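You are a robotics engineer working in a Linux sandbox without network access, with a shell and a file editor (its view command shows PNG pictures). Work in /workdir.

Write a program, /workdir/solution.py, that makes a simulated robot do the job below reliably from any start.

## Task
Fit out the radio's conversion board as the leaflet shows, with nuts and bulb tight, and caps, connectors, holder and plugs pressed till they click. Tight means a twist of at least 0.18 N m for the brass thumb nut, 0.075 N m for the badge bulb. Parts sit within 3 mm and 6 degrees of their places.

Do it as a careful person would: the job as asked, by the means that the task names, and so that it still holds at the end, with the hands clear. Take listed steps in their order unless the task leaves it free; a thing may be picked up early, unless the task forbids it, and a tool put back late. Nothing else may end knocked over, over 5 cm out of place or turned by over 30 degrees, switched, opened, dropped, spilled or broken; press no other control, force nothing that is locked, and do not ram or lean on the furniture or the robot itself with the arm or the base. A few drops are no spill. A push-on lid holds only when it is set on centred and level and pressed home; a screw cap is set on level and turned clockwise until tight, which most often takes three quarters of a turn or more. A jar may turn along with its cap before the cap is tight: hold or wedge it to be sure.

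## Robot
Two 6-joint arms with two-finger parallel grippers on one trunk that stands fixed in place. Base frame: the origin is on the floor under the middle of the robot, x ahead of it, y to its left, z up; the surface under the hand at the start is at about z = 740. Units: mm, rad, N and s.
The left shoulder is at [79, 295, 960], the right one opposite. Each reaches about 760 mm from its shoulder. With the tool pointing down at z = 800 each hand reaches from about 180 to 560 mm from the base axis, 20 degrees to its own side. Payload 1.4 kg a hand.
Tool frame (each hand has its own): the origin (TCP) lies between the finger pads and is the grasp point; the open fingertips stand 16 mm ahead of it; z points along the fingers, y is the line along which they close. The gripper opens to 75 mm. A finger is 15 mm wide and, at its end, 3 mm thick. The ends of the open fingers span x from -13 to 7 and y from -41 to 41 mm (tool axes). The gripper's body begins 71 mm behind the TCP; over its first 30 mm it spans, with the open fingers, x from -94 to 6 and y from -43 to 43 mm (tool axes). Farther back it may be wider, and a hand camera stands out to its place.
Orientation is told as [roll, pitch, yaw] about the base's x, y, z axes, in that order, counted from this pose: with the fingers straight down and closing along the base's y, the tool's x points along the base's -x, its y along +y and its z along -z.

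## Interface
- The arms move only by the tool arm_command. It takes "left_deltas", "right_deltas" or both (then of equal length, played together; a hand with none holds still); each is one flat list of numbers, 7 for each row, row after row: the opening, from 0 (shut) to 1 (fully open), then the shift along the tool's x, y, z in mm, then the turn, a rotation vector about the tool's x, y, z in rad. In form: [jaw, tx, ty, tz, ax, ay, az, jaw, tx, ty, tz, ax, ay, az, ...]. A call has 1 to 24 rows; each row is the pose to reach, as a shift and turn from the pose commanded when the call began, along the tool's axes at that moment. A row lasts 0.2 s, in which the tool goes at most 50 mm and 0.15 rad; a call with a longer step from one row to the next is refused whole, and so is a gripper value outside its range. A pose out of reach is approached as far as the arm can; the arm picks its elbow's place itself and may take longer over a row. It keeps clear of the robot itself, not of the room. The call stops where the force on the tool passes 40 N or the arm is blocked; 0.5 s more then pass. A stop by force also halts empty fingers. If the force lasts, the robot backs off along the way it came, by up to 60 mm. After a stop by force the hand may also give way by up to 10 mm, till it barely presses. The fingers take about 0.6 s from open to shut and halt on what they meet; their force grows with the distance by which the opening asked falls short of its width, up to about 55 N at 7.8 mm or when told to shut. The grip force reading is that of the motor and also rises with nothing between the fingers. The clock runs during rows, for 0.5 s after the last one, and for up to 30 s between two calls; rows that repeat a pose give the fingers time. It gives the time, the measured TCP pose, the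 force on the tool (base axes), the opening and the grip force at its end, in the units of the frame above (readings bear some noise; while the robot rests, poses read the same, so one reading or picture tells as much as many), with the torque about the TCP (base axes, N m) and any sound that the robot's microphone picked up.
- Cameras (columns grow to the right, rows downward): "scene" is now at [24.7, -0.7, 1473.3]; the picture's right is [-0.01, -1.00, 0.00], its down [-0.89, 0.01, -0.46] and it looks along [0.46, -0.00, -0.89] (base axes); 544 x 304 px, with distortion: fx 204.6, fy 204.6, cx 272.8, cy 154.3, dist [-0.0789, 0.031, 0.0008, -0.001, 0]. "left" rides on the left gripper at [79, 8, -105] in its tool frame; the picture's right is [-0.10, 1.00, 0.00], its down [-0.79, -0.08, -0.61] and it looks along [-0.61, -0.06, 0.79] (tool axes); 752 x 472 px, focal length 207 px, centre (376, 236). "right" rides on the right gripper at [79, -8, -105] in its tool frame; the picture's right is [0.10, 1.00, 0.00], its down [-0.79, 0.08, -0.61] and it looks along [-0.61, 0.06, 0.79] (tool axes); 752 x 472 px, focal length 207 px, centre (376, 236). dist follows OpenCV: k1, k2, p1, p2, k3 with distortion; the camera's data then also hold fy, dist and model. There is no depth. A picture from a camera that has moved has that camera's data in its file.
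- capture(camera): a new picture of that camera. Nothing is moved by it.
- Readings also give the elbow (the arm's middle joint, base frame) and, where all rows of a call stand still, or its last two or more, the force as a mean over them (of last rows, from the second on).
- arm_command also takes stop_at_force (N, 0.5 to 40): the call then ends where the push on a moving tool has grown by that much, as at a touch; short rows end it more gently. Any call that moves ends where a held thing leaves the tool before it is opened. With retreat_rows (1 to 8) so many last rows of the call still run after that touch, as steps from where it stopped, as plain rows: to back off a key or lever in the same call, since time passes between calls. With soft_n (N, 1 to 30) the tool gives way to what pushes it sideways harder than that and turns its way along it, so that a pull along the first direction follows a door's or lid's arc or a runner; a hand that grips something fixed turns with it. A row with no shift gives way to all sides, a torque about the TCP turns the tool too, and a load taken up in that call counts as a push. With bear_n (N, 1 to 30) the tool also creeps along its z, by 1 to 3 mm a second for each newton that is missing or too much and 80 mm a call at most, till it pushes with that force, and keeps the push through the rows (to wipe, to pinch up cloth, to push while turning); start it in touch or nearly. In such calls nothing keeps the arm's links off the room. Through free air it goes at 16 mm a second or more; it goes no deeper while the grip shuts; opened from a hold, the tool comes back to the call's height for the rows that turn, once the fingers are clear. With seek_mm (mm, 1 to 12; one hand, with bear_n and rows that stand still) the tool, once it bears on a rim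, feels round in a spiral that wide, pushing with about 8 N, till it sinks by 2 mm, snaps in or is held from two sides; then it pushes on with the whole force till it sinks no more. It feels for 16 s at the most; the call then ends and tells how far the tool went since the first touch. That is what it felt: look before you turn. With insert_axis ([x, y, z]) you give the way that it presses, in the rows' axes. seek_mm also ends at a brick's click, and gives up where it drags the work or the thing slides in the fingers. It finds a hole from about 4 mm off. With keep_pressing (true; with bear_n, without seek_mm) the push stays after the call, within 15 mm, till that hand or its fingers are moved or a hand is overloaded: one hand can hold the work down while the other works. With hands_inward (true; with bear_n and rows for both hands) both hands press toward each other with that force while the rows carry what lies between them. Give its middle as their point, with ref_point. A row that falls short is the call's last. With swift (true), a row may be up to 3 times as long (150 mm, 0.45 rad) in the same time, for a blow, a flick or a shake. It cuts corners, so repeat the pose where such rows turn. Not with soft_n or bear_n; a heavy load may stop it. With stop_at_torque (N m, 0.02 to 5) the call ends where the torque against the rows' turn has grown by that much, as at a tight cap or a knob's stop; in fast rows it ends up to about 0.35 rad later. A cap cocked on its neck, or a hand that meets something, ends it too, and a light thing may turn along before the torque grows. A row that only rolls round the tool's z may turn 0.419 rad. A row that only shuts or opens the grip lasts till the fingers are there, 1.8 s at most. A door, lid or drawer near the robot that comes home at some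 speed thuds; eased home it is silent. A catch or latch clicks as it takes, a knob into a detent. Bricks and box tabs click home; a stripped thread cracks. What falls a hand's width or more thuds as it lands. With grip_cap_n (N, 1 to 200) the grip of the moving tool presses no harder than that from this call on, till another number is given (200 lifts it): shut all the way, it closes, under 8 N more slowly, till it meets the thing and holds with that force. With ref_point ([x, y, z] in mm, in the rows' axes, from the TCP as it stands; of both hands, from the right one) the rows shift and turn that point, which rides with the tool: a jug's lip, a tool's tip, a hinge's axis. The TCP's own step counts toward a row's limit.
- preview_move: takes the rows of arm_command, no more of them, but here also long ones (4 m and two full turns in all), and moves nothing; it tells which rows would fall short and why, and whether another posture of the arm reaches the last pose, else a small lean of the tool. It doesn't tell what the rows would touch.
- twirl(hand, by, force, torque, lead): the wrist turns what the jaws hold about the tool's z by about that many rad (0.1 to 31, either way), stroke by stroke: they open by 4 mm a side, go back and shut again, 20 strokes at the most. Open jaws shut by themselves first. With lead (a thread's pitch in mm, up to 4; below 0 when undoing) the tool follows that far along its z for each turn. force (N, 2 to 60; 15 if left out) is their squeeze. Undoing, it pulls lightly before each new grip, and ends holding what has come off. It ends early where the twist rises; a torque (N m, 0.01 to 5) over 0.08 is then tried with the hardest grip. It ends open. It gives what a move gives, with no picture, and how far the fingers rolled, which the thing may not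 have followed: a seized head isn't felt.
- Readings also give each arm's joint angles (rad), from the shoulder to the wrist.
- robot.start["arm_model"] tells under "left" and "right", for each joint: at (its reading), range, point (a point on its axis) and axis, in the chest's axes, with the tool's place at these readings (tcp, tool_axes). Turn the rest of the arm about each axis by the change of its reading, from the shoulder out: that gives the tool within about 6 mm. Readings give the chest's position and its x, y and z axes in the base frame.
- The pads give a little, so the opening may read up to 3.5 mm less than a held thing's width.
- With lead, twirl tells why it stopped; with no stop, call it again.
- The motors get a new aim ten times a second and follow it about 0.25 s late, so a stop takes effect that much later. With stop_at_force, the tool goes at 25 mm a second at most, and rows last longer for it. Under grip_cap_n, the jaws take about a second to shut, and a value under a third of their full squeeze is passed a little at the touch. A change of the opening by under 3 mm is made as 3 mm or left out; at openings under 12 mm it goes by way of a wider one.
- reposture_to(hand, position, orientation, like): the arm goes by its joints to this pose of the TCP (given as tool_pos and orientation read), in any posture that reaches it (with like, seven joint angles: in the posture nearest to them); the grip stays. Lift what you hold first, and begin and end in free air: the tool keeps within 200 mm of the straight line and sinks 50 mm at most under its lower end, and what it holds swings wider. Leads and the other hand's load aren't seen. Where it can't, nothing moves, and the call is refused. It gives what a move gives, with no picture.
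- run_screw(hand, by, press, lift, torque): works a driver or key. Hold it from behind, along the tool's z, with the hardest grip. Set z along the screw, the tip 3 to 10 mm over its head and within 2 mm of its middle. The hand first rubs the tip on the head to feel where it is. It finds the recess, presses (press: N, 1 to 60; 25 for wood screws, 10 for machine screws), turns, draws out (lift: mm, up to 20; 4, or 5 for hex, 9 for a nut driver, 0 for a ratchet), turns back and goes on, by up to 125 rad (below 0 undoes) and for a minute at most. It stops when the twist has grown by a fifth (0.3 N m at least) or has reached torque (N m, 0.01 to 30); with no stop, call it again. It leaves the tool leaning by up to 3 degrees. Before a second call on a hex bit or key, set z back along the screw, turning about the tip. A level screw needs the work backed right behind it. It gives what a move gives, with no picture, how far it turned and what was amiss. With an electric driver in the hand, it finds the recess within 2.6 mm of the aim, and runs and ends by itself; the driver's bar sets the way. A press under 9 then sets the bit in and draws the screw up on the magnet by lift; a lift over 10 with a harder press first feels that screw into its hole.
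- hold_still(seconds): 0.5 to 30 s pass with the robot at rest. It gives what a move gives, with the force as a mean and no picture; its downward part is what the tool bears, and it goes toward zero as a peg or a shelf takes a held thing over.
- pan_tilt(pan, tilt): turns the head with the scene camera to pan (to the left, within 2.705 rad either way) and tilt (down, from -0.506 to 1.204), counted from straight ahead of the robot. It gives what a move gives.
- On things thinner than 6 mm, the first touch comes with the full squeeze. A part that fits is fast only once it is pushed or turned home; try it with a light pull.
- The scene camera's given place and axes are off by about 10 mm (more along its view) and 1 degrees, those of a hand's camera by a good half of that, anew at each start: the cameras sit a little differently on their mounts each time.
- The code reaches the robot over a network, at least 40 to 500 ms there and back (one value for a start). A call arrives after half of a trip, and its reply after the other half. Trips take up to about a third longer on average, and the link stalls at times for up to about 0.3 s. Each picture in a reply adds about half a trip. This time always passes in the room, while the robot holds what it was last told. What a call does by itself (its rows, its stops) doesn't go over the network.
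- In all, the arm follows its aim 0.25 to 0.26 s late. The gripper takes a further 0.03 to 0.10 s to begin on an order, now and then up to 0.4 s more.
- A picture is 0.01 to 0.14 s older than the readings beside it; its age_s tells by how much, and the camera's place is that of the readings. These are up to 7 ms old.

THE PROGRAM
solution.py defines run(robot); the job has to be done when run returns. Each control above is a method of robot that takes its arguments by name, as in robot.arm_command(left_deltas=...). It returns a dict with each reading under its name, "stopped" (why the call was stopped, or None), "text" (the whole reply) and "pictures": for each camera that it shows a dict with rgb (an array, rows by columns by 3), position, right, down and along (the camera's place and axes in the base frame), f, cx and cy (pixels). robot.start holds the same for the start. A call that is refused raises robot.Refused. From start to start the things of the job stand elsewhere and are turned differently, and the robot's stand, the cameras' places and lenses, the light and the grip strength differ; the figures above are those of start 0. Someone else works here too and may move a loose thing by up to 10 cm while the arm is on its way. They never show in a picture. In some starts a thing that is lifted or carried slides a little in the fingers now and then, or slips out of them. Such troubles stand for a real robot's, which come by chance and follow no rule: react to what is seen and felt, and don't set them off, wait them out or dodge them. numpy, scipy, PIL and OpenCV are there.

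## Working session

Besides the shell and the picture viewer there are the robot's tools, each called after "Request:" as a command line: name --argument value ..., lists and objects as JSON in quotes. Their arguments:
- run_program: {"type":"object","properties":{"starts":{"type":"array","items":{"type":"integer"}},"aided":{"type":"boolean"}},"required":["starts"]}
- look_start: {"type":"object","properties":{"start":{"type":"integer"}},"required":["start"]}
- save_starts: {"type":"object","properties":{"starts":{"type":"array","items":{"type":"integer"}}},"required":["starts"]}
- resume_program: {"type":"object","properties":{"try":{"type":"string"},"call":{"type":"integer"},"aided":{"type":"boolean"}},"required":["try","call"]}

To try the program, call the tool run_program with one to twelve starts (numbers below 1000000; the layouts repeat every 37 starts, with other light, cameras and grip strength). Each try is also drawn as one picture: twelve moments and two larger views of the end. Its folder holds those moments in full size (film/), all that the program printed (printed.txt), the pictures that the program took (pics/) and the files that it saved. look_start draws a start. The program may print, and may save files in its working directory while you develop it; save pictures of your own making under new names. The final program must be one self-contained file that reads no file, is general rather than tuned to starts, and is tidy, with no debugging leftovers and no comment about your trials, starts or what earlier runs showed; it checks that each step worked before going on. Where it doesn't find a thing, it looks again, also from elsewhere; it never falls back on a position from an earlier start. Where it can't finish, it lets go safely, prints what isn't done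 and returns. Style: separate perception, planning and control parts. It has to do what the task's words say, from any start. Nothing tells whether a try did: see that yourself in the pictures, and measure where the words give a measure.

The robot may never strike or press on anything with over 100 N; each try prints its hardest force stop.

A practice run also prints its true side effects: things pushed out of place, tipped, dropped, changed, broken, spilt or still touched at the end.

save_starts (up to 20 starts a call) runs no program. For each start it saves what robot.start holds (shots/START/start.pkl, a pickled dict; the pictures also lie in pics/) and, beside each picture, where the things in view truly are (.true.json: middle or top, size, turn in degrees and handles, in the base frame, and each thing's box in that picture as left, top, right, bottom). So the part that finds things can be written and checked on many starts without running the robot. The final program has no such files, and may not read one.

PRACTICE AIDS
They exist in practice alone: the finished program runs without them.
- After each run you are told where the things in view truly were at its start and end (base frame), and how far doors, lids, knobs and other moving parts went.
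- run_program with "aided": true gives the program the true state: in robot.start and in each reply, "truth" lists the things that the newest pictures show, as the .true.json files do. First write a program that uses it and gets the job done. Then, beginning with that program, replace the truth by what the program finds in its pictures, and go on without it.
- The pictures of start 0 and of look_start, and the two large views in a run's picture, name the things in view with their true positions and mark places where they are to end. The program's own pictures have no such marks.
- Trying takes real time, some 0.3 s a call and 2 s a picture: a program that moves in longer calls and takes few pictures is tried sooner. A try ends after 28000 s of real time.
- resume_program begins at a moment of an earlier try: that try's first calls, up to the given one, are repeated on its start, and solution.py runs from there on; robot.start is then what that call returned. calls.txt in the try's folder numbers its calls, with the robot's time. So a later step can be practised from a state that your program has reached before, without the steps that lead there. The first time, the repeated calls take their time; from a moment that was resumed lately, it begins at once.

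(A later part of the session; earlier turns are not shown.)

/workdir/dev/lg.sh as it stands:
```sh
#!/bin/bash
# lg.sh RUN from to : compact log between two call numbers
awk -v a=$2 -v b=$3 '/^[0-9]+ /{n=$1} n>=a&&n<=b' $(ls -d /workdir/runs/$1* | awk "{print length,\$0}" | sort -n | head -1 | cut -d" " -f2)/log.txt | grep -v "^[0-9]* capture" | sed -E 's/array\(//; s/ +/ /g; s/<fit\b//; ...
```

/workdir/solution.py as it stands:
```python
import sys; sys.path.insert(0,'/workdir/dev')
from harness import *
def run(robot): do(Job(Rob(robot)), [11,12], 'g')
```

```bash
cd /workdir && cat src/h_skills.py
```

```text
# ======================================================================================
# Control: handling parts
# ======================================================================================

class Fitter:
    """Looks, picks, lays, sets in, presses and screws with either hand."""
    PECKS = 8

    def __init__(self, robot):
        self.robot, self.scene = robot, Scene(robot.start)
        self.planner = Planner(self.scene)
        self.hands = {arm: Hand(robot, self.scene, arm) for arm in self.scene.arms.values()}
        self.finger_views = dict.fromkeys(self.hands, 0)

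    # ---- travelling and looking

    def park(self, hand):
        if not hand.parked:
            hand.jaw = 1.0
            hand.follow(self.planner.path(hand.arm, hand.parking, hand.balls))
            hand.parked = True

    def travel(self, hand, target):
        for other in self.hands.values():
            if other is not hand:
                self.park(other)
        if hand.held and hand.held.kind is SUPPLY:
            way = self.planner.lead_in(hand.arm, target, hand.balls, hand.held, hand.leg.trailing)
            if way:
                hand.follow(way, 0.5)
                hand.leg.trailing = True
        hand.follow(self.planner.path(hand.arm, target, hand.balls))

    def come_over(self, hand, target):
        """Goes to target(), a pose on the board, after a look from above the board's fittings."""
        for _ in range(3):
            meant = target()
            self.travel(hand, self.planner.raised(hand.arm, meant, hand.balls, TABLE + STUD_TOP + 10))
            view = hand.look()
            seen = self.scene.track_board(view)
            if hand.held:
                self.scene.track_held(view, hand.held)
            if seen is False:
                raise Trouble("the board is not where it was")
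            if norm(target()[:3, 3] - meant[:3, 3]) < 8:
                return hand.glide(target(), 0.4)
        raise Trouble("the board does not keep still")

    def observe(self, point, distance, arm=None, sight=-UP):
        arm, tool = self.planner.viewpoint(point, distance, arm, sight)
        hand = self.hands[arm]
        hand.jaw = 1.0
        self.travel(hand, tool)
        view = hand.look()
        if self.finger_views[arm] < 4:
            self.finger_views[arm] += bool(self.scene.track_fingers(view))
        return view

    def views_of(self, thing):
        """Pictures of a thing: first from where a hand is, then from two sides."""
        hand = min(self.hands.values(), key=lambda h: norm(h.arm.pose[:3, 3] - thing.middle))
        yield hand.look()
        for side in (1, -1):
            yield self.observe(thing.middle, 110 + 1.5 * thing.kind.radius, sight=unit(np.array([0.3, 0.5 * side, -1])))

    def find_board(self):
        for hand in self.hands.values():
            if self.scene.board.known:
                self.park(hand)
            else:
                hand.follow([hand.arm.reach(hand.parking)[0]])
                hand.parked = True
        for pan, tilt in ((0, 1.0), (0.15, 0.85), (-0.15, 1.15)):
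            self.robot.pan_tilt(pan=pan, tilt=tilt)
            if self.scene.overview(self.robot.capture(camera="scene")["pictures"]["scene"]):
                return
        raise Trouble("the board is not to be seen")

    def regain_board(self):
        """Looks for the board from above after it was missed, in the end with the head camera."""
        for side in (1, -1):
            sight = unit(np.array([0.35, 0.5 * side, -1]))
            if self.scene.track_board(self.observe(self.scene.board.middle, 290, sight=sight)):
                return
        self.find_board()

    def _outlooks(self, arm):
        return self.scene.board.pose[:3, 3] + np.array(
            [(-130, 100, 0), (-90, 280, 0), (80, 280, 0), (-60, 400, 0)]) * (1, arm.side, 1)

    def explore(self):
        """Looks over the board and the whole mat with both hands."""
        scene = self.scene
        for arm in self.hands:
            for attempt in range(5):
                sight = unit(np.array([0.35, 0.5 * arm.side * (-1) ** attempt, -1]))
                if scene.track_board(self.observe(scene.board.middle, 270, arm, sight)) and attempt:
                    break
            for point in self._outlooks(arm):
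                scene.survey(self.observe(point, 270, arm))

    def search(self, kind, near):
        """Looks from `near` outward till all things of the kind are found."""
        around = near * (1, 1, 0) + TABLE * UP + np.array([(0, 0, 0), (-70, 0, 0), (40, 70, 0), (40, -70, 0)])
        farther = np.vstack([*map(self._outlooks, self.hands), self.scene.board.pose[:3, 3]])
        for point in [*around, *sorted(farther, key=lambda p: norm(p - near))]:
            with suppress(Trouble):
                self.scene.survey(self.observe(point, 180 if norm(point - near) < 100 else 250))
            if self.scene.loose(kind) and kind not in self.scene.missing():
                return
        if not self.scene.loose(kind):
            raise Trouble(f"no {kind.name} is to be found")

    def inspect(self, thing):
        """Takes a close look from above, to be sure which way round a part lies."""
        radius, grain = thing.kind.radius, thing.grain
        for distance in (85, 70):
            if thing.known and not thing.inspected:
                view, thing.grain = self.observe(thing.middle, distance + 1.6 * radius), np.inf
                self.scene.survey(view, 1.2)
                thing.inspected, grain = thing.grain < 0.55 + radius / 120, min(thing.grain, grain)
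        thing.grain = grain
        if not thing.known:
            raise Trouble(f"the {thing.kind.name} is not where it was")

    def cord_by(self, thing):
        """Looks from above whether the cord is in the way of taking a part."""
        view = self.observe(thing.middle, 140 + thing.kind.radius)
        self.scene.survey(view)
        if not thing.known:
            raise Trouble(f"the {thing.kind.name} is not where it was")
        return self.scene.cord_by(view, thing)

    # ---- taking and leaving

    def drag(self, thing):
        """Draws a far part nearer under the back of a finger."""
        (arm, first, last), believed = self.planner.drag(thing), thing.middle
        hand = self.hands[arm]
        self.travel(hand, shifted(first, 45 * UP))
        hand.close(20)
        for height in (24, 12):
            view = hand.look()
            self.scene.track_around(view, thing)
            self.scene.track(view, thing, 1)
            hand.glide(shifted(first, thing.middle - believed + height * UP), 0.3)
        for tool in (first, last):
            hand.glide(shifted(tool, thing.middle - believed), 0.12, 0)
        hand.rise(40)
        thing.forget()
        self.scene.survey(self.observe(apply(last, (0, 0, FINGER[0, 0])), 120))

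    def pick(self, thing, leg):
        scene, hand, kind = self.scene, self.hands[leg.arm], thing.kind

        def grasp():
            return aligned(kind, squared(thing), leg.start) @ leg.grasp

        hand.jaw = min(leg.gap / FULL_GAP, 1.0)
        self.travel(hand, shifted(grasp(), 30 * UP))
        view = hand.look()
        scene.track_around(view, thing)
        if not (scene.track(view, thing, 0.5, 0.6, 12) or scene.track(view, thing, 3)
                or scene.track_propped(view, thing)):
            thing.known = False
            scene.survey(view)
            raise Trouble(f"the {kind.name} is not where it was")
        if not self.planner.can_take(hand.arm, grasp(), leg.gap, thing):
            raise Trouble(f"the {kind.name} cannot be taken as planned")
        hand.glide(shifted(grasp(), 16 * UP))
        hand.glide(shifted(grasp(), 0.5 * UP), 0.25)
        view = hand.look()
        scene.track_around(view, thing)
        scene.track(view, thing, 0.2)
        hand.settle(grasp(), tolerance=1.4)
        if hand.bears and hand.arm.pose[2, 3] > grasp()[2, 3] + 3.5:
            raise Trouble(f"the fingers do not get down round the {kind.name}")
        hand.close(kind.squeeze)
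        leg.start = aligned(kind, squared(thing), leg.start)
        scene.mat |= scene.footprint(kind, thing.pose, 10)
        self._take_hold(hand, thing, leg)
        for plug in scene.loose(PLUG) if kind is SUPPLY else ():
            leg.trailing = apply(inv(thing.pose), plug.middle)[0] < CORD_ROOT[0] - 25
            plug.forget()
        hand.rise(25)
        if not hand.grips(leg.width):
            raise Trouble(f"the {kind.name} is not held right")
        scene.track_held(hand.look(), thing)
        return hand

    @staticmethod
    def _take_hold(hand, thing, leg):
        """Follows how the closing fingers have turned and centred a part."""
        tool, pinched = hand.arm.pose, leg.width is None
        if pinched:
            turned = in_line(thing.kind, leg.start, leg.start @ leg.grasp, hand.arm.gap)
            thing.local = turned @ inv(leg.start) @ thing.pose
            leg.grasp, leg.width = inv(turned) @ leg.start @ leg.grasp, hand.arm.gap + 1
        thing.hand_to(hand.arm)
        hand.held, hand.leg = thing, leg
        thing.loosen([1.1, 3, 0.4, 5 * DEG, 1 * DEG, 5 * DEG], tool[:3, :3])
        thing.constrain(tool @ inv(leg.grasp), [99, 0.1, 99, 0.4 * DEG, 99, 0.4 * DEG], tool[:3, :3], hand.arm)
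        if pinched:
            thing.loosen([3, 3, 2, 4 * DEG, 4 * DEG, 10 * DEG])

    @staticmethod
    def let_go(hand, host=None):
        hand.held.hand_to(host)
        hand.held = None
        hand.open(hand.arm.gap + RELEASE_PLAY + 1.5)
        hand.withdraw()

    def lay(self, hand, where=None):
        """Sets the held part down at a pose on the mat, and sees how it comes to rest."""
        scene, thing = self.scene, hand.held
        if where is None:
            where = self.planner.resting_place(thing, hand.leg)

        def tool(height):
            level = where @ hand.leg.grasp
            part = level @ thing.local
            M = shifted(level, apply(where, thing.kind.middle) - apply(part, thing.kind.middle))
            under = min(apply(M @ thing.local, thing.kind.corners)[:, 2].min(), lowest(M, gripper_balls(hand.arm.gap)))
            return shifted(M, (height + scene.floor_under(M[:3, 3]) - under) * UP)

        self.travel(hand, tool(20))
        view = hand.look()
        scene.track_board(view)
        if not hand.grips(hand.arm.gap):
            raise Trouble(f"the {thing.kind.name} has slipped")
        scene.track_held(view, thing)
        hand.glide(tool(4), 0.25)
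        hand.glide(tool(0.3), 0.1)
        self.let_go(hand)
        thing.put(settled(thing.kind, thing.pose, scene.floor_under(thing.middle)),
                  [3, 3, 0.2, 0.6 * DEG, 0.6 * DEG, 6 * DEG])
        view = hand.look()
        if not scene.track(view, thing):
            thing.known = False
            scene.survey(view)

    def recover(self):
        """Gets both hands empty and clear, whatever went wrong."""
        self.planner.setbacks.append(max(self.hands.values(), key=lambda hand: not hand.parked).arm.pose)
        for hand in self.hands.values():
            if hand.held and hand.arm.gap > 4:
                hand.held.inspected = False
                with suppress(Trouble):
                    hand.rise(hand.held.kind.entry + 8, 0.2)
                    self.lay(hand)
            if hand.held:
                hand.held.forget()
                hand.held = None
            if not hand.parked:
                with suppress(Trouble):
                    hand.open(max(hand.arm.gap + RELEASE_PLAY, 20))
                    hand.glide(self.planner.raised(hand.arm, hand.arm.pose, hand.balls, TABLE + 50), 0.3)
        if self.scene.board_missed:
            with suppress(Trouble):
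                self.regain_board()

    # ---- fitting

    def set_in(self, hand, place):
        """Lowers the held part into its place and lets go; tells whether it clicked. Where it
        lands on the rim, it is lifted and tried again where the opening most likely is."""
        thing, kind = hand.held, place.kind

        def goal():
            return aligned(kind, place.pose, hand.leg.end) @ hand.leg.lean

        def tool(height, aside=(0, 0)):
            return shifted(goal(), (*aside, height)) @ inv(thing.local)

        def offset():
            return thing.pose[:3, 3] - goal()[:3, 3]

        self.come_over(hand, lambda: tool(kind.entry + 12))
        self._sight(hand, place)
        search = RimSearch(kind.capture, thing.doubt(place.host, thing.pose[:3, 3])[:2, :2])
        for _ in range(self.PECKS):
            if not self.planner.can_take(hand.arm, tool(kind.stop), hand.leg.width, thing):
                raise Trouble(f"the {kind.name} cannot be set in as it is held")
            hand.glide(tool(kind.entry + 3, search.aim), 0.15)
            self._sight(hand, place)
            hand.settle(tool(kind.entry + 3, search.aim), thing.local[:3, 3])
            clicks, tried = hand.clicks, offset()[:2]
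            free_way = kind.entry - kind.stop
            hand.glide(tool(kind.entry - min(free_way + 2.5, 8), search.aim), 0.12, 0)
            if free_way < 3 or offset()[2] < kind.entry - min(5, 0.4 * kind.entry):
                if free_way > 7:
                    hand.glide(tool(kind.stop - 1.5, search.aim), 0.15, 0)
                if kind.clicks and hand.clicks == clicks:
                    hand.press(thing.local[:3, 3], offset()[2] + 4)
                if hand.clicks == clicks:
                    self._sight(hand, place)
                inside = min(kind.entry - 2, 5) if kind.clicks else kind.stop + 0.3 * free_way + 1
                if hand.clicks > clicks or offset()[2] < inside and norm(offset()[:2]) < kind.capture + 2.5:
                    place.part = thing
                    self.let_go(hand, place.host)
                    return hand.clicks > clicks
            search.missed(tried)
            hand.glide(tool(kind.entry + 7, search.aim), 0.2, 0)
        raise Trouble(f"the {kind.name} does not go in")

    def _sight(self, hand, place):
        """Sees where the held part and its place are."""
        scene, view = self.scene, hand.look()
        seen = scene.track_board(view)
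        for thing in scene.things:
            if thing.parent is scene.board and (thing.kind is AMP or thing is place.host):
                seen = scene.track(view, thing, 0.15, 0.45, 16) or scene.track(view, thing, 1) or seen
        if seen is False:
            raise Trouble("the board is not where it was")
        if not hand.grips(hand.leg.width):
            raise Trouble(f"the {place.kind.name} has slipped")
        scene.track_held(view, hand.held)

    def press_home(self, place, force):
        """Presses a part that stands in its place with the shut fingertips; True on a click."""
        thing = place.part
        arm, poke, point = self.planner.poke(thing, place.pose)
        hand = self.hands[arm]

        def tool(height):
            return shifted(place.pose @ poke, (thing.pose[2, 3] - place.pose[2, 3] + height) * UP)

        self.travel(hand, tool(30))
        hand.close(20)
        self.come_over(hand, lambda: tool(12))
        self.scene.track(hand.look(), thing)
        hand.settle(tool(4), point)
        clicks = hand.clicks
        hand.glide(tool(-2), 0.1, 0)
        clicked = hand.clicks > clicks or hand.press(point, place.kind.stop + 5, force)
        hand.rise(25)
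        return clicked

    def screw(self, place, turns):
        """Turns a part clockwise, stroke by stroke; True if it is tight within so many turns."""
        scene, thing, thread = self.scene, place.part, place.kind.thread
        arm, stroke, width = self.planner.stroke(thing, place.pose)
        hand, sweep = self.hands[arm], (len(stroke) - 1) * STROKE_STEP / (2 * np.pi)

        def tools(height=0.0):
            return shifted(place.pose @ stroke, (place.height + height) * UP)

        hand.jaw = (width + STROKE_PLAY) / FULL_GAP
        self.come_over(hand, lambda: tools(20)[0])
        goal, firmness, frictions = place.turns + turns, 0, []
        for n in count():
            if n % 4 == 0:
                scene.track_board(hand.look())
                hand.glide(tools(3 if n else 8)[0], 0.2)
                hand.settle(tools()[0], tolerance=1.4)
            hand.close(thread.squeeze)
            if not hand.grips(width):
                raise Trouble(f"the {thing.kind.name} is not between the fingers")
            push = thread.push * (place.height < thread.pitch)
            stopped = hand.trace(tools(-0.7)[1:], 0.4 if firmness else 1.0, push=push, stop_at_torque=thread.limit)
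            reached = int(norm(tools()[:, :3, :3] - arm.pose[:3, :3], axis=(1, 2)).argmin())
            place.turns += sweep * reached / (len(stroke) - 1)
            hard = stopped and reached <= 2 or n > 0 and hand.moment[2] - np.mean(frictions) > thread.tight
            firmness = firmness + 1 + hard if stopped or hard else 0
            if push:
                hand.trace(tools()[reached:reached + 1], 0.5)
            hand.open(width + STROKE_PLAY)
            if firmness >= 3 or place.turns >= goal and not firmness:
                hand.rise(25)
                return firmness >= 3
            hand.trace(tools()[reached::-1], 1.1)
            frictions.append(np.clip(-hand.moment[2], 0, 0.1))
```

```bash
cd /workdir && cat src/f_planning.py
```

```text
# ======================================================================================
# Planning
# ======================================================================================

class Trouble(Exception):
    """A step did not go as planned; it may be tried again."""


YAWS, TILTS = np.arange(24) * 15 * DEG, np.arange(-60, 71, 5) * DEG
PICK_PLAY, RELEASE_PLAY, STROKE_PLAY = 14.0, 7.0, 10.0  # how much wider than the part the fingers open
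STROKE_STEP = 7.5 * DEG
BEST_TILT = -8 * DEG    # the camera sees little of a place when it is tilted down toward the bench


@dataclass
class Grasps:
    """All ways to hold a kind: the tool's pose in the part's frame, width and cost."""
    tool: np.ndarray
    width: np.ndarray
    cost: np.ndarray


@cache
def distance_to(kind):
    """A function that looks up how far points in a kind's frame are from it."""
    step, low = max(kind.radius / 60, 0.8), kind.low - 15
    last = np.ceil((kind.high + 15 - low) / step).astype(int)
    grid = low + step * np.moveaxis(np.indices(last + 1), 0, -1)
    field = reduce(np.minimum, (s.distance(grid) for s in kind.solids if s.bulky))

    def distance(points):
        cells = np.moveaxis((points - low) / step, -1, 0)
        inside = np.array([c.clip(0, n) for c, n in zip(cells, last)])
        return ndimage.map_coordinates(field, inside, order=1) + step * norm(cells - inside, axis=0)

    return distance


def room_round(kind, tools, balls):
    """For each tool pose in a part's frame, how far its balls stay from the part."""
    return (distance_to(kind)(apply(tools, balls[:, :3])) - balls[:, 3]).min(-1)


@cache
def grasps_of(kind):
    found = []
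    for grip in kind.grips:
        balls = gripper_balls(grip.width + RELEASE_PLAY)
        for depth in np.arange(grip.depth, 14.1, 2)[:3]:
            for yaw in (np.array([0, 180]) + 90 * (grip.axis == "x")) * DEG:
                R = tool_axes(yaw, np.arange(-180, 180, 5) * DEG)
                tools = pose(R, grip.point - depth * R[:, :, 2])
                cost = 0.04 * (depth - grip.depth) + 0.005 * abs(grip.point[0])
                found += [(tool, grip.width, cost) for tool in tools[room_round(kind, tools, balls) > 1]]
    return Grasps(*map(np.array, zip(*found)))


def in_line(kind, M, tool, gap):
    """The pose into which the fingers have turned a part that lay at M, going by their gap."""
    for grip in kind.grips:
        axis, closing = M[:3, "xy".index(grip.axis)], tool[:3, 1]
        if abs(grip.width - gap) < 4 and abs(axis[2]) < 0.5:
            turn = Rotation.align_vectors(closing * np.sign(axis @ closing), axis)[0].as_rotvec()
            return twist(np.r_[0, 0, 0, turn], apply(tool, (0, 0, 10))) @ M
    return M


def spins(kind, M):
    """The poses in which a thing is the same as at M."""
    turns = kind.turns or (len(YAWS) if abs(M[2, 2]) > 0.7 else 1)
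    return M @ pose(rot("z", np.arange(turns) * 2 * np.pi / turns))


def leans_of(kind):
    """Poses, from its place, in which a part may be let go there: level or leaning on an edge."""
    angles = np.arange(-kind.lean, kind.lean + 0.01, 5 * DEG)
    edges = np.outer(-np.sign(angles.round(3)), (0, kind.high[1] - 3, 0))
    R = rot("x", angles)
    return pose(R, edges * (1 - 0.45 * abs(angles))[:, None] - (R @ edges[..., None])[..., 0])


def aligned(kind, M, like):
    """Of the poses in which a thing is the same as at M, the one next to `like`."""
    R = M[:3, :3].T @ like[:3, :3]
    spin = np.arctan2(R[1, 0] - R[0, 1], R[0, 0] + R[1, 1])
    if kind.turns:
        spin = np.round(spin * kind.turns / (2 * np.pi)) * 2 * np.pi / kind.turns
    return M @ pose(rot("z", spin))


def tilt_of(R):
    return np.arctan2(-R[..., 2, 0], -R[..., 2, 2])


def lowest(tools, balls):
    return (tools[..., 2, :3] @ balls[:, :3].T - balls[:, 3]).min(-1) + tools[..., 2, 3]


def line(A, B, step=12.0):
    """Poses on the straight way from A to B, without A."""
    move = untwist(B @ inv(A), A[:3, 3])
    n = int(max(norm(move[:3]), 200 * norm(move[3:])) / step) + 1
    return np.array([twist(move * (i + 1) / n, A[:3, 3]) @ A for i in range(n)])


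@dataclass
class Leg:
    """One pick and place; `start` and `end` are poses of the part."""
    arm: Arm
    start: np.ndarray
    grasp: np.ndarray           # the tool's pose in the part's frame
    gap: float                  # of the open fingers
    width: float = None         # of the part between them; None if that will show only then
    end: np.ndarray = None
    lean: np.ndarray = None     # if the end is the part's place: its pose there when it is let go
    trailing: bool = False      # whether the part's cord lay stretched out behind it


class RimSearch:
    """Where an opening lies from where it was seen, given the spots at which it was missed."""
    SPOTS = np.mgrid[-6:6.1:0.5, -6:6.1:0.5].reshape(2, -1).T

    def __init__(self, capture, doubt):
        self.capture, self.aim = capture, np.zeros(2)
        self.odds = (1 + (self.SPOTS @ inv(1.5 * doubt + 0.8 * np.eye(2)) * self.SPOTS).sum(1) / 6) ** -4

    def _catches(self, at):
        return np.exp(-(norm(self.SPOTS - at, axis=-1) / self.capture) ** 3)

    def missed(self, at):
        self.odds *= 1 - 0.85 * self._catches(at)
        self.aim = self.SPOTS[(self._catches(self.SPOTS[:, None]) @ self.odds).argmax()]


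class Planner:
    """Finds grasps, regrasps, viewpoints and paths in a scene."""
    FAR = 20.0                      # clearances are not told apart beyond this
    HOISTED = (0.15, 1.35, 1.4)     # shoulder, elbow and wrist with the hand raised high

    def __init__(self, scene):
        self.scene, self.arms = scene, list(scene.arms.values())
        self.dice, self.setbacks = np.random.default_rng(0), []     # tool poses at which a step failed
        self.reserved = []      # kinds that count as standing on the board

    def blur(self, shape):
        """Noise for costs, so that a way which has failed is not taken again and again."""
        return 0.15 * len(self.setbacks) * self.dice.random(shape)

    # ---- what the arms can do

    def clearance(self, tools, balls, but=()):
        """For each tool pose, how far the balls that it carries stay from all things."""
        x, y, z = centres = (tools[:, :3, :3] @ balls[:, :3].T + tools[:, :3, 3:]).swapaxes(0, 1).astype("f4")
        room = np.minimum((np.maximum(x - TRUNK_FRONT, z - TRUNK_TOP) - balls[:, 3]).min(1), self.FAR)
        top = np.where(x > self.scene.leaflet.pose[0, 3] - 80, LEAFLET.high[2], 105)
        which, ball = np.nonzero(z - balls[:, 3] < TABLE + top + self.FAR)
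        points, radii = centres[:, which, ball], balls[ball, 3].astype("f4")
        obstacles = [(t.kind, t.pose) for t in self.scene.things if t not in but and not t.held]
        for kind, M in obstacles + [(kind, self.scene.board.pose) for kind in self.reserved]:
            corners, close = apply(M, kind.corners), np.arange(len(radii))
            for k in (1, 0, 2):
                beyond = abs(points[k, close] - (corners[:, k].min() + corners[:, k].max()) / 2)
                close = close[beyond - radii[close] < np.ptp(corners[:, k]) / 2 + self.FAR]
            local = apply(inv(M), points[:, close].T)
            np.minimum.at(room, which[close], distance_to(kind)(local) - radii[close])
        return room

    def costs(self, tools, gap, lift=0.0, but=(), margin=1.5, floor=TABLE + 1.0, spare=0.03):
        """How awkward each tool pose is for either arm; infinite where it cannot be taken."""
        balls = gripper_balls(gap)
        room = np.array([np.minimum(arm.reach(tools)[1], arm.reach(shifted(tools, lift * UP))[1])
                         for arm in self.arms])
        usable = (room.max(0) > spare) & (lowest(tools, balls) > floor)
        free = np.zeros(len(tools))
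        free[usable] = self.clearance(tools[usable], balls, but)
        cost = 0.6 * np.exp(-np.maximum(free - margin, 0) / 2.5)
        cost = cost + 0.4 * np.exp(-np.maximum(room, -0.1) / 0.1) + 1.5 * np.exp(-np.maximum(room, 0) / 0.035)
        for M in self.setbacks:
            cost += np.exp(-(((tools - M)[:, :3] / (0.7, 0.7, 0.7, 60)) ** 2).sum((1, 2)))
        return np.where((room > spare) & usable & (free > margin), cost, np.inf)

    def can_take(self, arm, tool, width, thing):
        """Whether the arm reaches a pose with the thing, and its fingers have room there."""
        balls = gripper_balls(width)
        return (arm.reach(tool)[1] > -0.05 and lowest(tool, balls) > TABLE - 8
                and self.clearance(tool[None], balls, [thing])[0] > -3)

    def hemmed_in(self, thing, fittings):
        """Whether a part can hardly be taken, or will be harder to take with the fittings in place."""
        grasps, loose = grasps_of(thing.kind), [t for t in self.scene.parts if t.loose]
        tools = (spins(thing.kind, squared(thing))[:, None] @ grasps.tool).reshape(-1, 4, 4)
        tools = tools[(abs(tools[:, 2, 1]) < 0.1) & (abs(tilt_of(tools)) < 61 * DEG)]
        costs = []
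        for self.reserved in (fittings, self.reserved):
            cost = self.costs(tools, grasps.width.min() + PICK_PLAY, 30, loose, 5) + 0.5 * tilt_of(tools) ** 2
            costs.append(cost.min(initial=np.inf))
        return not costs[0] < costs[1] + 0.3

    # ---- getting a part from where it lies to its place

    def _holds(self, thing, tools, extra, play, lift, tilt_cost):
        """Of tool poses by choice and grasp: for each arm and grasp the least cost and its choice."""
        grasps = grasps_of(thing.kind)
        cost = np.full((2,) + tools.shape[:2], np.inf)
        level = (abs(tools[..., 2, 1]) < 0.36) & (abs(tilt_of(tools)) < TILTS[-1])
        for width in set(grasps.width):
            some = level & (grasps.width == width)
            cost[:, some] = np.maximum(*[self.costs(tools[some], width + p, lift, [thing]) for p in (0, play)])
        steep = np.maximum(abs(tilt_of(tools)) - 35 * DEG, 0) / (15 * DEG)
        cost += tilt_cost * (((tilt_of(tools) - BEST_TILT) / (45 * DEG)) ** 2 + 2 * steep ** 2) + extra
        return cost.min(1), cost.argmin(1)

    def _room_on_mat(self, thing):
        """For each cell of the mat, how far it is from anything but the thing."""
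        scene = self.scene
        bare = scene.mat | scene.footprint(thing.kind, thing.pose, 10) & thing.loose
        for other in scene.things:
            if other is not thing:
                bare &= ~scene.footprint(other.kind, other.pose, 3)
        bare &= abs(scene.CELLS[..., 1] - scene.board.pose[1, 3]) < 440
        bare &= (scene.CELLS[..., 0] > TRUNK_FRONT + 50) | (abs(scene.CELLS[..., 1]) > 200)
        if thing.kind is PLUG:
            root, outward = scene.cord_root
            cords = scene.CELLS - root[:2]
            bare &= (norm(cords, axis=-1) < CORD_LENGTH) & (cords @ outward[:2] > 0)
        elif thing.kind in (BAR, NUT, LEVER, HOLDER, BULB):
            bare &= ~scene.footprint(CORD_ARCH, scene.board.pose, 30)
        return ndimage.distance_transform_edt(np.pad(bare, 1))[1:-1, 1:-1] * scene.CELL

    def _room_at(self, room, xy):
        cells = (xy - self.scene.CELLS[0, 0]) / self.scene.CELL
        return ndimage.map_coordinates(room, np.moveaxis(cells, -1, 0), order=1)

    def _free_spots(self, thing, axes):
        """Spots on the bare mat, and by spot, axes and yaw the cost of laying the thing there."""
        scene, kind, room = self.scene, thing.kind, self._room_on_mat(thing)
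        near = np.min([norm(scene.CELLS - shoulder(arm.side)[:2], axis=-1) for arm in self.arms], axis=0) < 660
        spots, left = [], room * near
        while left.max() > min((kind.high - kind.low)[:2]) / 2 + 14:
            spots.append(scene.CELLS[np.unravel_index(left.argmax(), left.shape)])
            left[norm(scene.CELLS - spots[-1], axis=-1) < 45] = 0
        spots = np.reshape(spots, (-1, 2))
        poses = kind.resting(rot("z", YAWS) @ axes[:, None], (0, 0))
        gaps = self._room_at(room, spots[:, None, None, None] + apply(poses, kind.hull)[..., :2]).min(-1)
        return spots, np.where(gaps > 9, np.exp(-gaps / 8), np.inf) + self._cord_cost(kind, spots, poses)

    def _cord_cost(self, kind, spots, poses):
        """By spot and pose: the supply should not come down on its plug, which trails behind
        it, and the plug should hold the cord stretched out, clear of the bar and the nuts."""
        scene = self.scene
        if kind is SUPPLY:
            trail = scene.last_seen(PLUG)[:2, 3] - spots[:, None, None] - apply(poses, CORD_ROOT)[..., :2]
            return 1.5 * np.maximum((unit(trail) * poses[..., :2, 0]).sum(-1) + 0.1, 0)
        if kind is not PLUG:
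            return 0.0
        root = scene.cord_root[0][:2]
        cords = root + np.linspace(0, 1, 15)[:, None, None] * (spots - root)
        cost = np.maximum(170 - norm(spots - root, axis=1), 0) / 200 * bool(scene.loose(NUT))
        for part in scene.loose(BAR) + scene.loose(NUT):
            cost += np.exp(-np.maximum(norm(cords - part.middle[:2], axis=-1).min(0) - part.kind.radius, 0) / 25)
        return cost[:, None, None] + 0.15 * (1 + (unit(spots - root)[:, None, None] * poses[..., :2, 2]).sum(-1))

    def has_room_for(self, thing):
        return np.isfinite(self._free_spots(thing, thing.pose[None, :3, :3])[1]).any()

    @staticmethod
    def _layings(kind):
        """Axes in which a part may be let go on the mat, with the rest that it then takes."""
        rests = [R for R in kind.rests if R is kind.rests[0] or R is UPRIGHT]
        layings = [(R, k, 0.0) for k, R in enumerate(rests)]
        layings += [(R @ rot(grip.axis, share * kind.self_righting), k, 0.5 * share ** 2)
                    for k, R in enumerate(rests) for grip in kind.grips for share in (-1, -0.6, 0.6, 1)
                    if kind.self_righting and abs(R[2, "xy".index(grip.axis)]) < 0.5]
        return len(rests), *map(np.array, zip(*layings))

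    def _stopovers(self, thing, axes):
        """Spots, and the cost of holding the part there by arm, spot, laying, yaw and grasp."""
        kind, grasps = thing.kind, grasps_of(thing.kind)
        spots, crowding = self._free_spots(thing, axes)
        tools = kind.resting(axes, (0, 0))[:, None] @ grasps.tool
        gap = grasps.width.max() + PICK_PLAY
        usable = ((abs(tools[..., 2, 1]) < 0.01) & (abs(tilt_of(tools)) < 61 * DEG)
                  & (lowest(tools, gripper_balls(gap)) > TABLE + 1))
        height = np.median(tools[usable][:, 2, 3])
        grid = pose(tool_axes(YAWS[:, None], TILTS), np.c_[spots, np.full(len(spots), height)][:, None, None])
        table = self.costs(grid.reshape(-1, 4, 4), gap, 30, [thing], min(3 + kind.radius / 4, 10), TABLE - 6, 0.08)
        table = table.reshape((2,) + grid.shape[:3]).astype("f4") + 0.1 * TILTS.astype("f4") ** 2
        yaw = np.round(np.arctan2(-tools[..., 0, 1], tools[..., 1, 1]) / YAWS[1]).astype(int)
        tilt = abs(tilt_of(tools)[..., None] - TILTS).argmin(-1)
        cost = table[:, :, (yaw[:, None] + np.arange(len(YAWS))[:, None]) % len(YAWS), tilt[:, None]]
        return spots, cost + (np.where(usable, 0, np.inf)[:, None] + crowding[..., None]).astype("f4")

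    def next_leg(self, thing, goal):
        """The first leg of the cheapest way to the goal, over regrasps on the mat if need be."""
        kind, grasps = thing.kind, grasps_of(thing.kind)
        starts, goals, leans = spins(kind, squared(thing)), spins(kind, goal), leans_of(kind)
        goals, leans = np.repeat(goals, len(leans), 0), np.tile(leans, (len(goals), 1, 1))
        pick, start = self._holds(thing, starts[:, None] @ grasps.tool, 0, PICK_PLAY, 30, 0.1)
        put, end = self._holds(thing, (goals @ leans)[:, None] @ grasps.tool, 3 * abs(leans[:, 2, 1:2]), RELEASE_PLAY,
                               kind.entry + kind.approach, kind.tilt_cost)
        if np.isinf(put.min()):
            raise Trouble(f"the place of the {kind.name} is out of reach")
        own = 1 + grasps.cost + self.blur(pick.shape)
        onward = put
        if np.isfinite(pick.min()) and (pick + own + put).min() > put.min() + 2.2:
            rests, axes, settles, risk = self._layings(kind)
            spots, stop = self._stopovers(thing, axes)
            for _ in range(3):
                value = (stop[:, :, :rests] + (own + onward).astype("f4")[:, None, None, None]).min((0, 4))
                if not kind.turns:
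                    upright = axes[:rests, 2, 2] > 0.9
                    value[:, upright] = value[:, upright].min(-1, keepdims=True)
                via = stop + (value[:, settles] + risk[:, None]).astype("f4")[..., None]
                onward = np.minimum(put, via.min((1, 2, 3), initial=np.inf))
        total = pick + own + onward
        a, g = np.unravel_index(total.argmin(), total.shape)
        if np.isinf(total[a, g]):
            return self.haul(thing)
        width = grasps.width[g]
        leg = Leg(self.arms[a], starts[start[a, g]], grasps.tool[g], width + PICK_PLAY, width, goals[end[a, g]])
        if put[a, g] <= onward[a, g]:
            leg.lean = leans[end[a, g]]
        else:
            spot, laying, yaw = np.unravel_index(via[a, ..., g].argmin(), via.shape[1:4])
            leg.end = kind.resting(rot("z", YAWS[yaw]) @ axes[laying], spots[spot])
        return leg

    def haul(self, thing):
        """A leg that pinches a part at any angle at all, only to bring it within easy reach."""
        level = tool_axes(np.arange(0, 360, 5)[:, None] * DEG, np.r_[-40:34:10, 34:60:2] * DEG).reshape(-1, 3, 3)
        best = np.inf, None
        for lean in np.r_[0, 8, 16, 22:45:4] * DEG:
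            if best[0] > 4 * np.sin(lean) ** 2 + 1.2:
                axes = (level @ rot("x", np.unique([-lean, lean]))[:, None]).reshape(-1, 3, 3)
                best = min(best, self._pinch(thing, axes), key=lambda pair: pair[0])
        if best[1] is None:
            raise Trouble(f"the {thing.kind.name} is out of reach")
        return best[1]

    def _pinch(self, thing, R):
        """The cost and the leg of the best pinch with the tool's axes among R."""
        kind, start, width = thing.kind, squared(thing), min(grip.width for grip in thing.kind.grips)
        ideal = np.array([pose(R, apply(start, grip.point) - grip.depth * R[:, :, 2]) for grip in kind.grips])
        shallow, short = -(13 - kind.grips[0].depth) * R[:, :, 2], -np.clip(kind.radius / 4, 3.5, 12) * R[:, :, 2] * (1, 1, 0)
        tools = np.array([shifted(ideal, by) for by in (0, shallow, shallow + short)])
        some = np.max([arm.reach(tools)[1] for arm in self.arms], axis=0) > -0.03
        some[some] = room_round(kind, inv(start) @ tools[some], gripper_balls(FULL_GAP)[::12]) > 1
        tools, ideal = tools[some], np.broadcast_to(ideal, tools.shape)[some]
        best = np.inf, None
        for gap in np.linspace(width + PICK_PLAY, FULL_GAP, 5):
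            balls = gripper_balls(gap)
            lift = TABLE + np.maximum(1.2 - 3 * abs(tools[:, 2, 1]) - lowest(tools, gripper_balls(width)),
                                      -5 - lowest(tools, balls))
            lifted = shifted(tools, np.outer(np.clip(lift, 0, 5), UP))
            room = room_round(kind, inv(start) @ lifted, balls)
            bite = distance_to(kind)(apply(inv(start) @ lifted, PAD_POINTS)).min(1)
            good = (room > 1) & (lift < 5.2) & (bite < 0.65 * distance_to(kind)(np.array([kind.grips[0].point])))
            fits = lifted[good]
            cost = (self.costs(fits, gap, 25, [thing], -2, TABLE - 5.5, -0.03) + 2 * np.exp(-room[good] / 3) + gap / 100
                    + 0.3 * tilt_of(fits) ** 2 + 4 * fits[:, 2, 1] ** 2 + self.blur((2, len(fits)))
                    + 0.03 * norm(fits - ideal[good], axis=(1, 2)) + 0.3 * np.maximum(bite[good] + 5, 0)
                    + bool(kind.turns) * kind.radius / 15 * (1 - abs(fits[:, :3, 1] @ start[:3, :3]).max(1)))
            if cost.min(initial=np.inf) < best[0]:
                a, k = np.unravel_index(cost.argmin(), cost.shape)
                best = cost.min(), Leg(self.arms[a], start, inv(start) @ fits[k], gap)
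        return best

    def drag(self, thing):
        """An arm, and the poses between which the back of a shut finger draws a far part nearer."""
        R = tool_axes(np.arange(-60, 61, 5)[:, None] * DEG, np.arange(50, 66, 2.5) * DEG).reshape(-1, 3, 3)
        R = (R @ rot("z", np.array([[-90], [90]]) * DEG)).reshape(-1, 3, 3)
        outward, beyond = unit(R[:, :, 2] * (1, 1, 0)), np.linspace(2, thing.kind.radius + 5, 6)[:, None]
        top = 2 * thing.middle[2] - TABLE
        tips = thing.middle + (top - 4.5 - thing.middle[2]) * UP + beyond[..., None] * outward
        firsts = pose(R, tips - R @ (0.5, 0, FINGER[0, 0]))
        ends = [M.reshape(-1, 4, 4) for M in (firsts, shifted(firsts, -45 * outward))]
        cost = np.maximum(*[self.costs(tools, 0, 25, [thing], 2, TABLE + 2, -0.01) for tools in ends])
        cost += (-2 * R[:, 2, 2] - 3 * beyond / beyond[-1]).ravel() + self.blur(cost.shape)
        a, k = np.unravel_index(cost.argmin(), cost.shape)
        if np.isinf(cost[a, k]):
            raise Trouble(f"the {thing.kind.name} is out of reach")
        return self.arms[a], ends[0][k], ends[1][k]

    def resting_place(self, thing, leg):
        """Where a held part can be laid as it lay, within easy reach; at worst where it came from."""
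        start, arm = leg.start, leg.arm
        spots, crowding = self._free_spots(thing, start[None, :3, :3])
        ends = thing.kind.resting(rot("z", YAWS) @ start[:3, :3], spots[:, None]).reshape(-1, 4, 4)
        cost = self.costs(ends @ leg.grasp, leg.width + PICK_PLAY, 30, [thing], 3, TABLE - 6)[self.arms.index(arm)]
        cost += np.maximum(norm(ends[:, :2, 3] - shoulder(arm.side)[:2], axis=1) - 430, 0) / 150
        cost -= 0.5 * (thing.kind is SUPPLY) * ends[:, :3, 0] @ self.scene.board.pose[:3, 0]
        cost += 2 * crowding.ravel() + norm(ends[:, :3, 3] - start[:3, 3], axis=1) / 1000 + self.blur(cost.shape)
        return start if np.isinf(cost.min(initial=np.inf)) else ends[cost.argmin()]

    # ---- working on a part that is in its place

    def stroke(self, thing, seat):
        """An arm, the tool's poses in the seat's frame for one clockwise stroke, and the width."""
        grasps = grasps_of(thing.kind)
        tilts = tilt_of(grasps.tool)
        some = np.flatnonzero((abs(tilts) < 61 * DEG) & (grasps.tool[:, 1, 1] > 0.9))
        tools = pose(rot("z", -np.arange(0, 2 * np.pi - 0.01, STROKE_STEP)))[:, None] @ grasps.tool[some]
        width = grasps.width[0]
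        cost = np.maximum(*[self.costs(seat @ tools.reshape(-1, 4, 4), width + play, 12, [thing])
                            for play in (0, STROKE_PLAY)]).reshape((2,) + tools.shape[:2])
        own = grasps.cost[some] + 0.5 * tilts[some] ** 2 + self.blur((2, 1, len(some)))
        best = np.inf, None
        for steps in (18, 15, 12, 9, 7, 5, 3, 2):
            total = sum(np.roll(cost, -k, 1) for k in range(steps + 1)) / (steps + 1) + own + 8 / steps
            a, first, g = np.unravel_index(total.argmin(), total.shape)
            if total[a, first, g] < best[0]:
                best = total[a, first, g], (self.arms[a], np.roll(tools[:, g], -first, 0)[:steps + 1], width)
        if best[1] is None:
            raise Trouble(f"no way to turn the {thing.kind.name}")
        return best[1]

    def poke(self, thing, seat):
        """An arm, the tool's pose in the seat's frame with its shut fingers on top of the part,
        and the point of the tool that touches."""
        R = tool_axes(YAWS[:, None], TILTS).reshape(-1, 3, 3)
        tips = np.array([(FINGER_FRONT, 0, FINGER[0, 0]), (FINGER[0, 1], 0, FINGER[0, 0])])
        points = np.exp(-(R[:, 2] @ tips.T)) @ tips / np.exp(-(R[:, 2] @ tips.T)).sum(1, keepdims=True)
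        tools = pose(R, thing.kind.high[2] * UP - (R @ points[..., None])[..., 0])
        cost = self.costs(seat @ tools, 0, 30, [thing]) + tilt_of(R) ** 2 + self.blur((2, len(R)))
        a, k = np.unravel_index(cost.argmin(), cost.shape)
        if np.isinf(cost[a, k]):
            raise Trouble(f"no way to press on the {thing.kind.name}")
        return self.arms[a], tools[k], points[k]

    # ---- looking and travelling

    def viewpoint(self, point, distance, arm=None, sight=-UP):
        """An arm and a tool pose from which its camera sees the point along about `sight`."""
        rays = unit(np.array([(x, 0, 1) for x in (-0.3, -0.1, 0.05)]))
        R = tool_axes(YAWS[:, None], np.arange(-20, 51, 10) * DEG).reshape(-1, 1, 3, 3)
        reaches = np.array([1, 1.15, 1.35, 1.7, 2.2])[:, None, None]
        looks = (R @ rays[..., None])[..., 0] + 0 * reaches[..., None]
        tools = pose(R, point - looks * distance * reaches[..., None] - R @ CAMERA_AT).reshape(-1, 4, 4)
        cost = self.costs(tools, FULL_GAP, margin=12, floor=TABLE + 25)
        cost += (1.5 * np.log(reaches) + 1.5 * (1 - looks @ sight) + 0.15 * (rays[:, 0] + 0.3)).ravel()
        cost += self.blur(cost.shape)
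        for row, other in zip(cost, self.arms):
            row += 0.06 * norm(other.reach(tools)[0] - other.q, axis=1) + (np.inf if arm not in (None, other) else 0)
        sights = apply(tools, CAMERA_AT) - point
        bodies = [t.body for t in self.scene.things if norm(t.middle - point) > 5]
        cost += 2.0 * (cast(point + 6 * UP, unit(sights), bodies)[0] < norm(sights, axis=1))
        a, k = np.unravel_index(cost.argmin(), cost.shape)
        if np.isinf(cost[a, k]):
            raise Trouble("there is no viewpoint")
        return self.arms[a], tools[k]

    @staticmethod
    def raised(arm, M, balls, level):
        """M lifted till all balls are over the level, and drawn into reach if need be."""
        return arm.within_reach(shifted(M, max(level - lowest(M, balls), 0) * UP))

    def path(self, arm, target, balls):
        """Readings that lead the tool up, across over everything, and down to the target."""
        here = arm.pose
        for level in TABLE + np.array([45, 75, 110, 150, 200, 260]):
            tops = [self.raised(arm, M, balls, level) for M in (here, target)]
            if arm.reach(np.array(tops))[1].min() < 0:
                continue
            q0, q1 = (arm.joints_for(top) for top in tops)
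            across = np.linspace(q0, q1, int(abs(q1 - q0).max() / 0.03) + 2)[1:]
            tools = np.array([arm.pose_at(q) for q in across])
            ends = self.clearance(np.array([here, target]), balls).min()
            if (lowest(tools, balls).min() > TABLE + 40
                    and self.clearance(tools, balls).min() > (14 if level < TABLE + 150 else min(ends, 8) - 1)):
                up, down = line(here, tops[0]), line(tops[1], target)
                return [*map(arm.joints_for, up), *across, *map(arm.joints_for, down)]
        raise Trouble("no free path")

    def lead_in(self, arm, target, balls, supply, trailing):
        """Readings that take the supply to a spot from which its cord will trail behind it to
        the target, or None where it will anyway. Across the board the cord has to hang free."""
        here, there = supply.pose, target @ supply.local
        outward = -unit(there[:3, 0] * (1, 1, 0))
        crossing = (there[:3, 3] - here[:3, 3]) @ outward > 40 and self.scene.on_board((here + there)[:3, 3] / 2)
        straight = trailing and here[:3, 0] @ there[:3, 0] > 0.65 and not self.setbacks
        if not crossing and (straight or not self.scene.on_board(there[:3, 3])):
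            return None
        heights = (250, 215, 180, 145) if crossing else (65, 80, 100)
        angles, ranks = (a.ravel() for a in np.meshgrid(np.arange(-90, 91, 15) * DEG, range(len(heights))))
        root, ways = apply(there, CORD_ROOT), rot("z", angles) @ outward
        tools = shifted(target, 160 * ways - 35 * outward + np.outer(TABLE + np.take(heights, ranks) - root[2], UP))
        cords = root + np.array([110, 140, 170])[:, None, None] * ways
        cost = np.exp(-self._room_at(self._room_on_mat(supply), cords[..., :2]) / 15).sum(0) * crossing
        cost += 0.3 * angles ** 2 + 0.35 * ranks + 2 * self.blur(cost.shape)
        cost += 9 * (arm.reach(tools)[1] < 0.01) + 9 * (self.clearance(tools, balls) < 12)
        if cost.min() > 8:
            return None
        if not crossing:
            return self.path(arm, tools[cost.argmin()], balls)
        up = [*map(arm.joints_for, line(arm.pose, self.raised(arm, arm.pose, balls, TABLE + 110)))]
        down = arm.joints_for(tools[cost.argmin()])
        return [*up, *(np.r_[q[0], self.HOISTED, q[4:]] for q in (up[-1], down)), down]


def is_far(thing):
    """Whether a part lies beyond where fingers can close on it safely."""
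    return min(norm((thing.middle - shoulder(side))[:2]) for side in (1, -1)) > 686


def squared(thing):
    """The pose of a thing with its small errors of lean taken out."""
    M = settled(thing.kind, thing.pose)
    return shifted(M, thing.middle - apply(M, thing.kind.middle))
```

```bash
cd /workdir && dev/lg.sh 036_start15 28 60 200 | head -60; cat dev/go.sh; cat build.sh
```

```text
28 72s r travel<observe<explore 15 [513.2 -374.1 882.7] F [-4.2 -0.8 -0.2]  gap 74.9 0.0
CHECKPOINT 29
STEP complete
30 76s r travel<observe<search 12 [484.4 19.2 800.6] F [-4.8 -4.5 1.6]  gap 74.9 0.2
 fit board 1066 0.86 4 [-0.5 -1.6 -0.1 -0.1 0.3 -0.1]
32 80s r travel<observe<search 1 [487.3 21. 801. ] F [-5.7 -5.2 -0.2]  gap 74.9 0.0
 fit board 1087 0.86 1 [-0.2 0.2 0.1 0. 0.1 0.1]
34 83s r travel<observe<search 4 [458.4 -3.4 794.4] F [1.8 2.3 -1.1]  gap 74.9 0.1
 fit board 1073 0.86 3 [-0.3 0.4 1. 0. -0. -0.1]
36 88s r park<travel<observe 15 [442.5 -350.7 913.4] F [-2.4 -0.4 -2.2]  gap 74.9 0.0
37 92s r park<travel<observe 14 [264.1 -479. 997.1] F [-1.4 2. -2.3]  gap 74.9 0.0
38 96s l travel<observe<search 17 [610.9 32.7 842.7] F [-7. 3.4 0.1]  gap 74.9 0.1
 fit board 1330 0.78 4 [1.5 1.9 1.3 -0.2 -0.2 0.1]
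40 101s l park<travel<observe 17 [270.8 482.8 996.6] F [0.1 1.2 -0.6]  gap 74.9 0.0
41 105s r travel<observe<search 15 [596.8 -147.9 793.7] F [-7.4 -0.9 0. ]  gap 74.9 0.1
 fit board 895 0.93 3 [0.1 -2. 0.2 0.1 -0.1 -0.2]
CHECKPOINT 42
STEP gather clamp bar
STEP gather lever connector
STEP gather bulb
STEP gather lamp holder
STEP gather thumb nut
STEP gather terminal block
STEP gather cap
 TROUBLE the cap is out of reach
43 109s r open<recover<do 1 [596.9 -148. 793.7] F [-4.7 -0.47 0.9 ]  gap 74.9 0.1
44 111s r glide<recover<do 3 [597.7 -148.5 800.7] F [0.3 0.2 -0.7]  gap 74.9 0.0
 TROUBLE the cap is out of reach
45 112s r open<recover<do 1 [597.8 -148.6 800.8] F [0.48 0.08 -2.31]  gap 74.9 0.0
46 112s r glide<recover<do 1 [597.4 -148.2 802.9] F [0.7 0.6 -2.3]  gap 74.9 0.0
 TROUBLE the cap is out of reach
47 114s r open<recover<do 1 [597.4 -148.2 803. ] F [1.51 0. -1.66]  gap 74.9 0.0
48 114s r glide<recover<do 1 [597.5 -148.2 803.1] F [1.1 0.8 -1.7]  gap 74.9 0.1
 TROUBLE the cap is out of reach
49 115s r open<recover<do 1 [597.5 -148.2 803.2] F [1.33 0.36 -1.3 ]  gap 74.9 0.1
50 116s r glide<recover<do 1 [597.6 -148.2 803.3] F [2.3 0.8 -2. ]  gap 74.9 0.1
 TROUBLE the cap is out of reach
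51 117s r open<recover<do 1 [597.4 -147.5 803.4] F [0.56 0.4 -1.74]  gap 74.9 0.0
52 118s r glide<recover<do 1 [597.2 -147.2 804.3] F [1.1 0.1 -1.5]  gap 74.9 0.0
 TROUBLE the cap is out of reach
53 119s r open<recover<do 1 [598.2 -147.5 805.5] F [-2.33 -0.24 -0.99]  gap 74.9 0.1
54 120s r glide<recover<do 1 [598.2 -147.2 806.9] F [-2.2 0.1 -1.8]  gap 74.9 0.1
 TROUBLE the cap is out of reach
55 121s r open<recover<do 1 [598.3 -147.2 806.9] F [-1.61 -0.01 -1.32]  gap 74.9 0.2
56 122s r glide<recover<do 1 [598.3 -147.2 807. ] F [-0.4 0.5 -2.3]  gap 74.9 0.3
 TROUBLE the cap is out of reach
57 123s r open<recover<do 1 [598.3 -147.2 807.1] F [-1.11 -0.19 -0.91]  gap 74.9 0.0
58 124s r glide<recover<do 1 [598.4 -147.6 807.4] F [-2.4 0. -0.9]  gap 74.9 0.1
CHECKPOINT 58
STEP fit 11 power supply
59 128s r park<travel<observe 15 [264.3 -477.2 998.7] F [-2.2 2. -2.4]  gap 74.9 0.1
60 131s l travel<observe<cord_by 14 [606.3 290.5 828.2] F [6.7 1.2 -1.6]  gap 74.9 0.1
#!/bin/bash
# go.sh 'steps' [first]
cd /workdir && ./build.sh && printf "import sys; sys.path.insert(0,'/workdir/dev')\nfrom harness import *\ndef run(robot): do(Job(Rob(robot)), $1, ${2:-True})\n" > solution.py; cat solution.py | tail -1
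#!/bin/bash
cd /workdir && cat src/?_*.py > dev/prog.py
```

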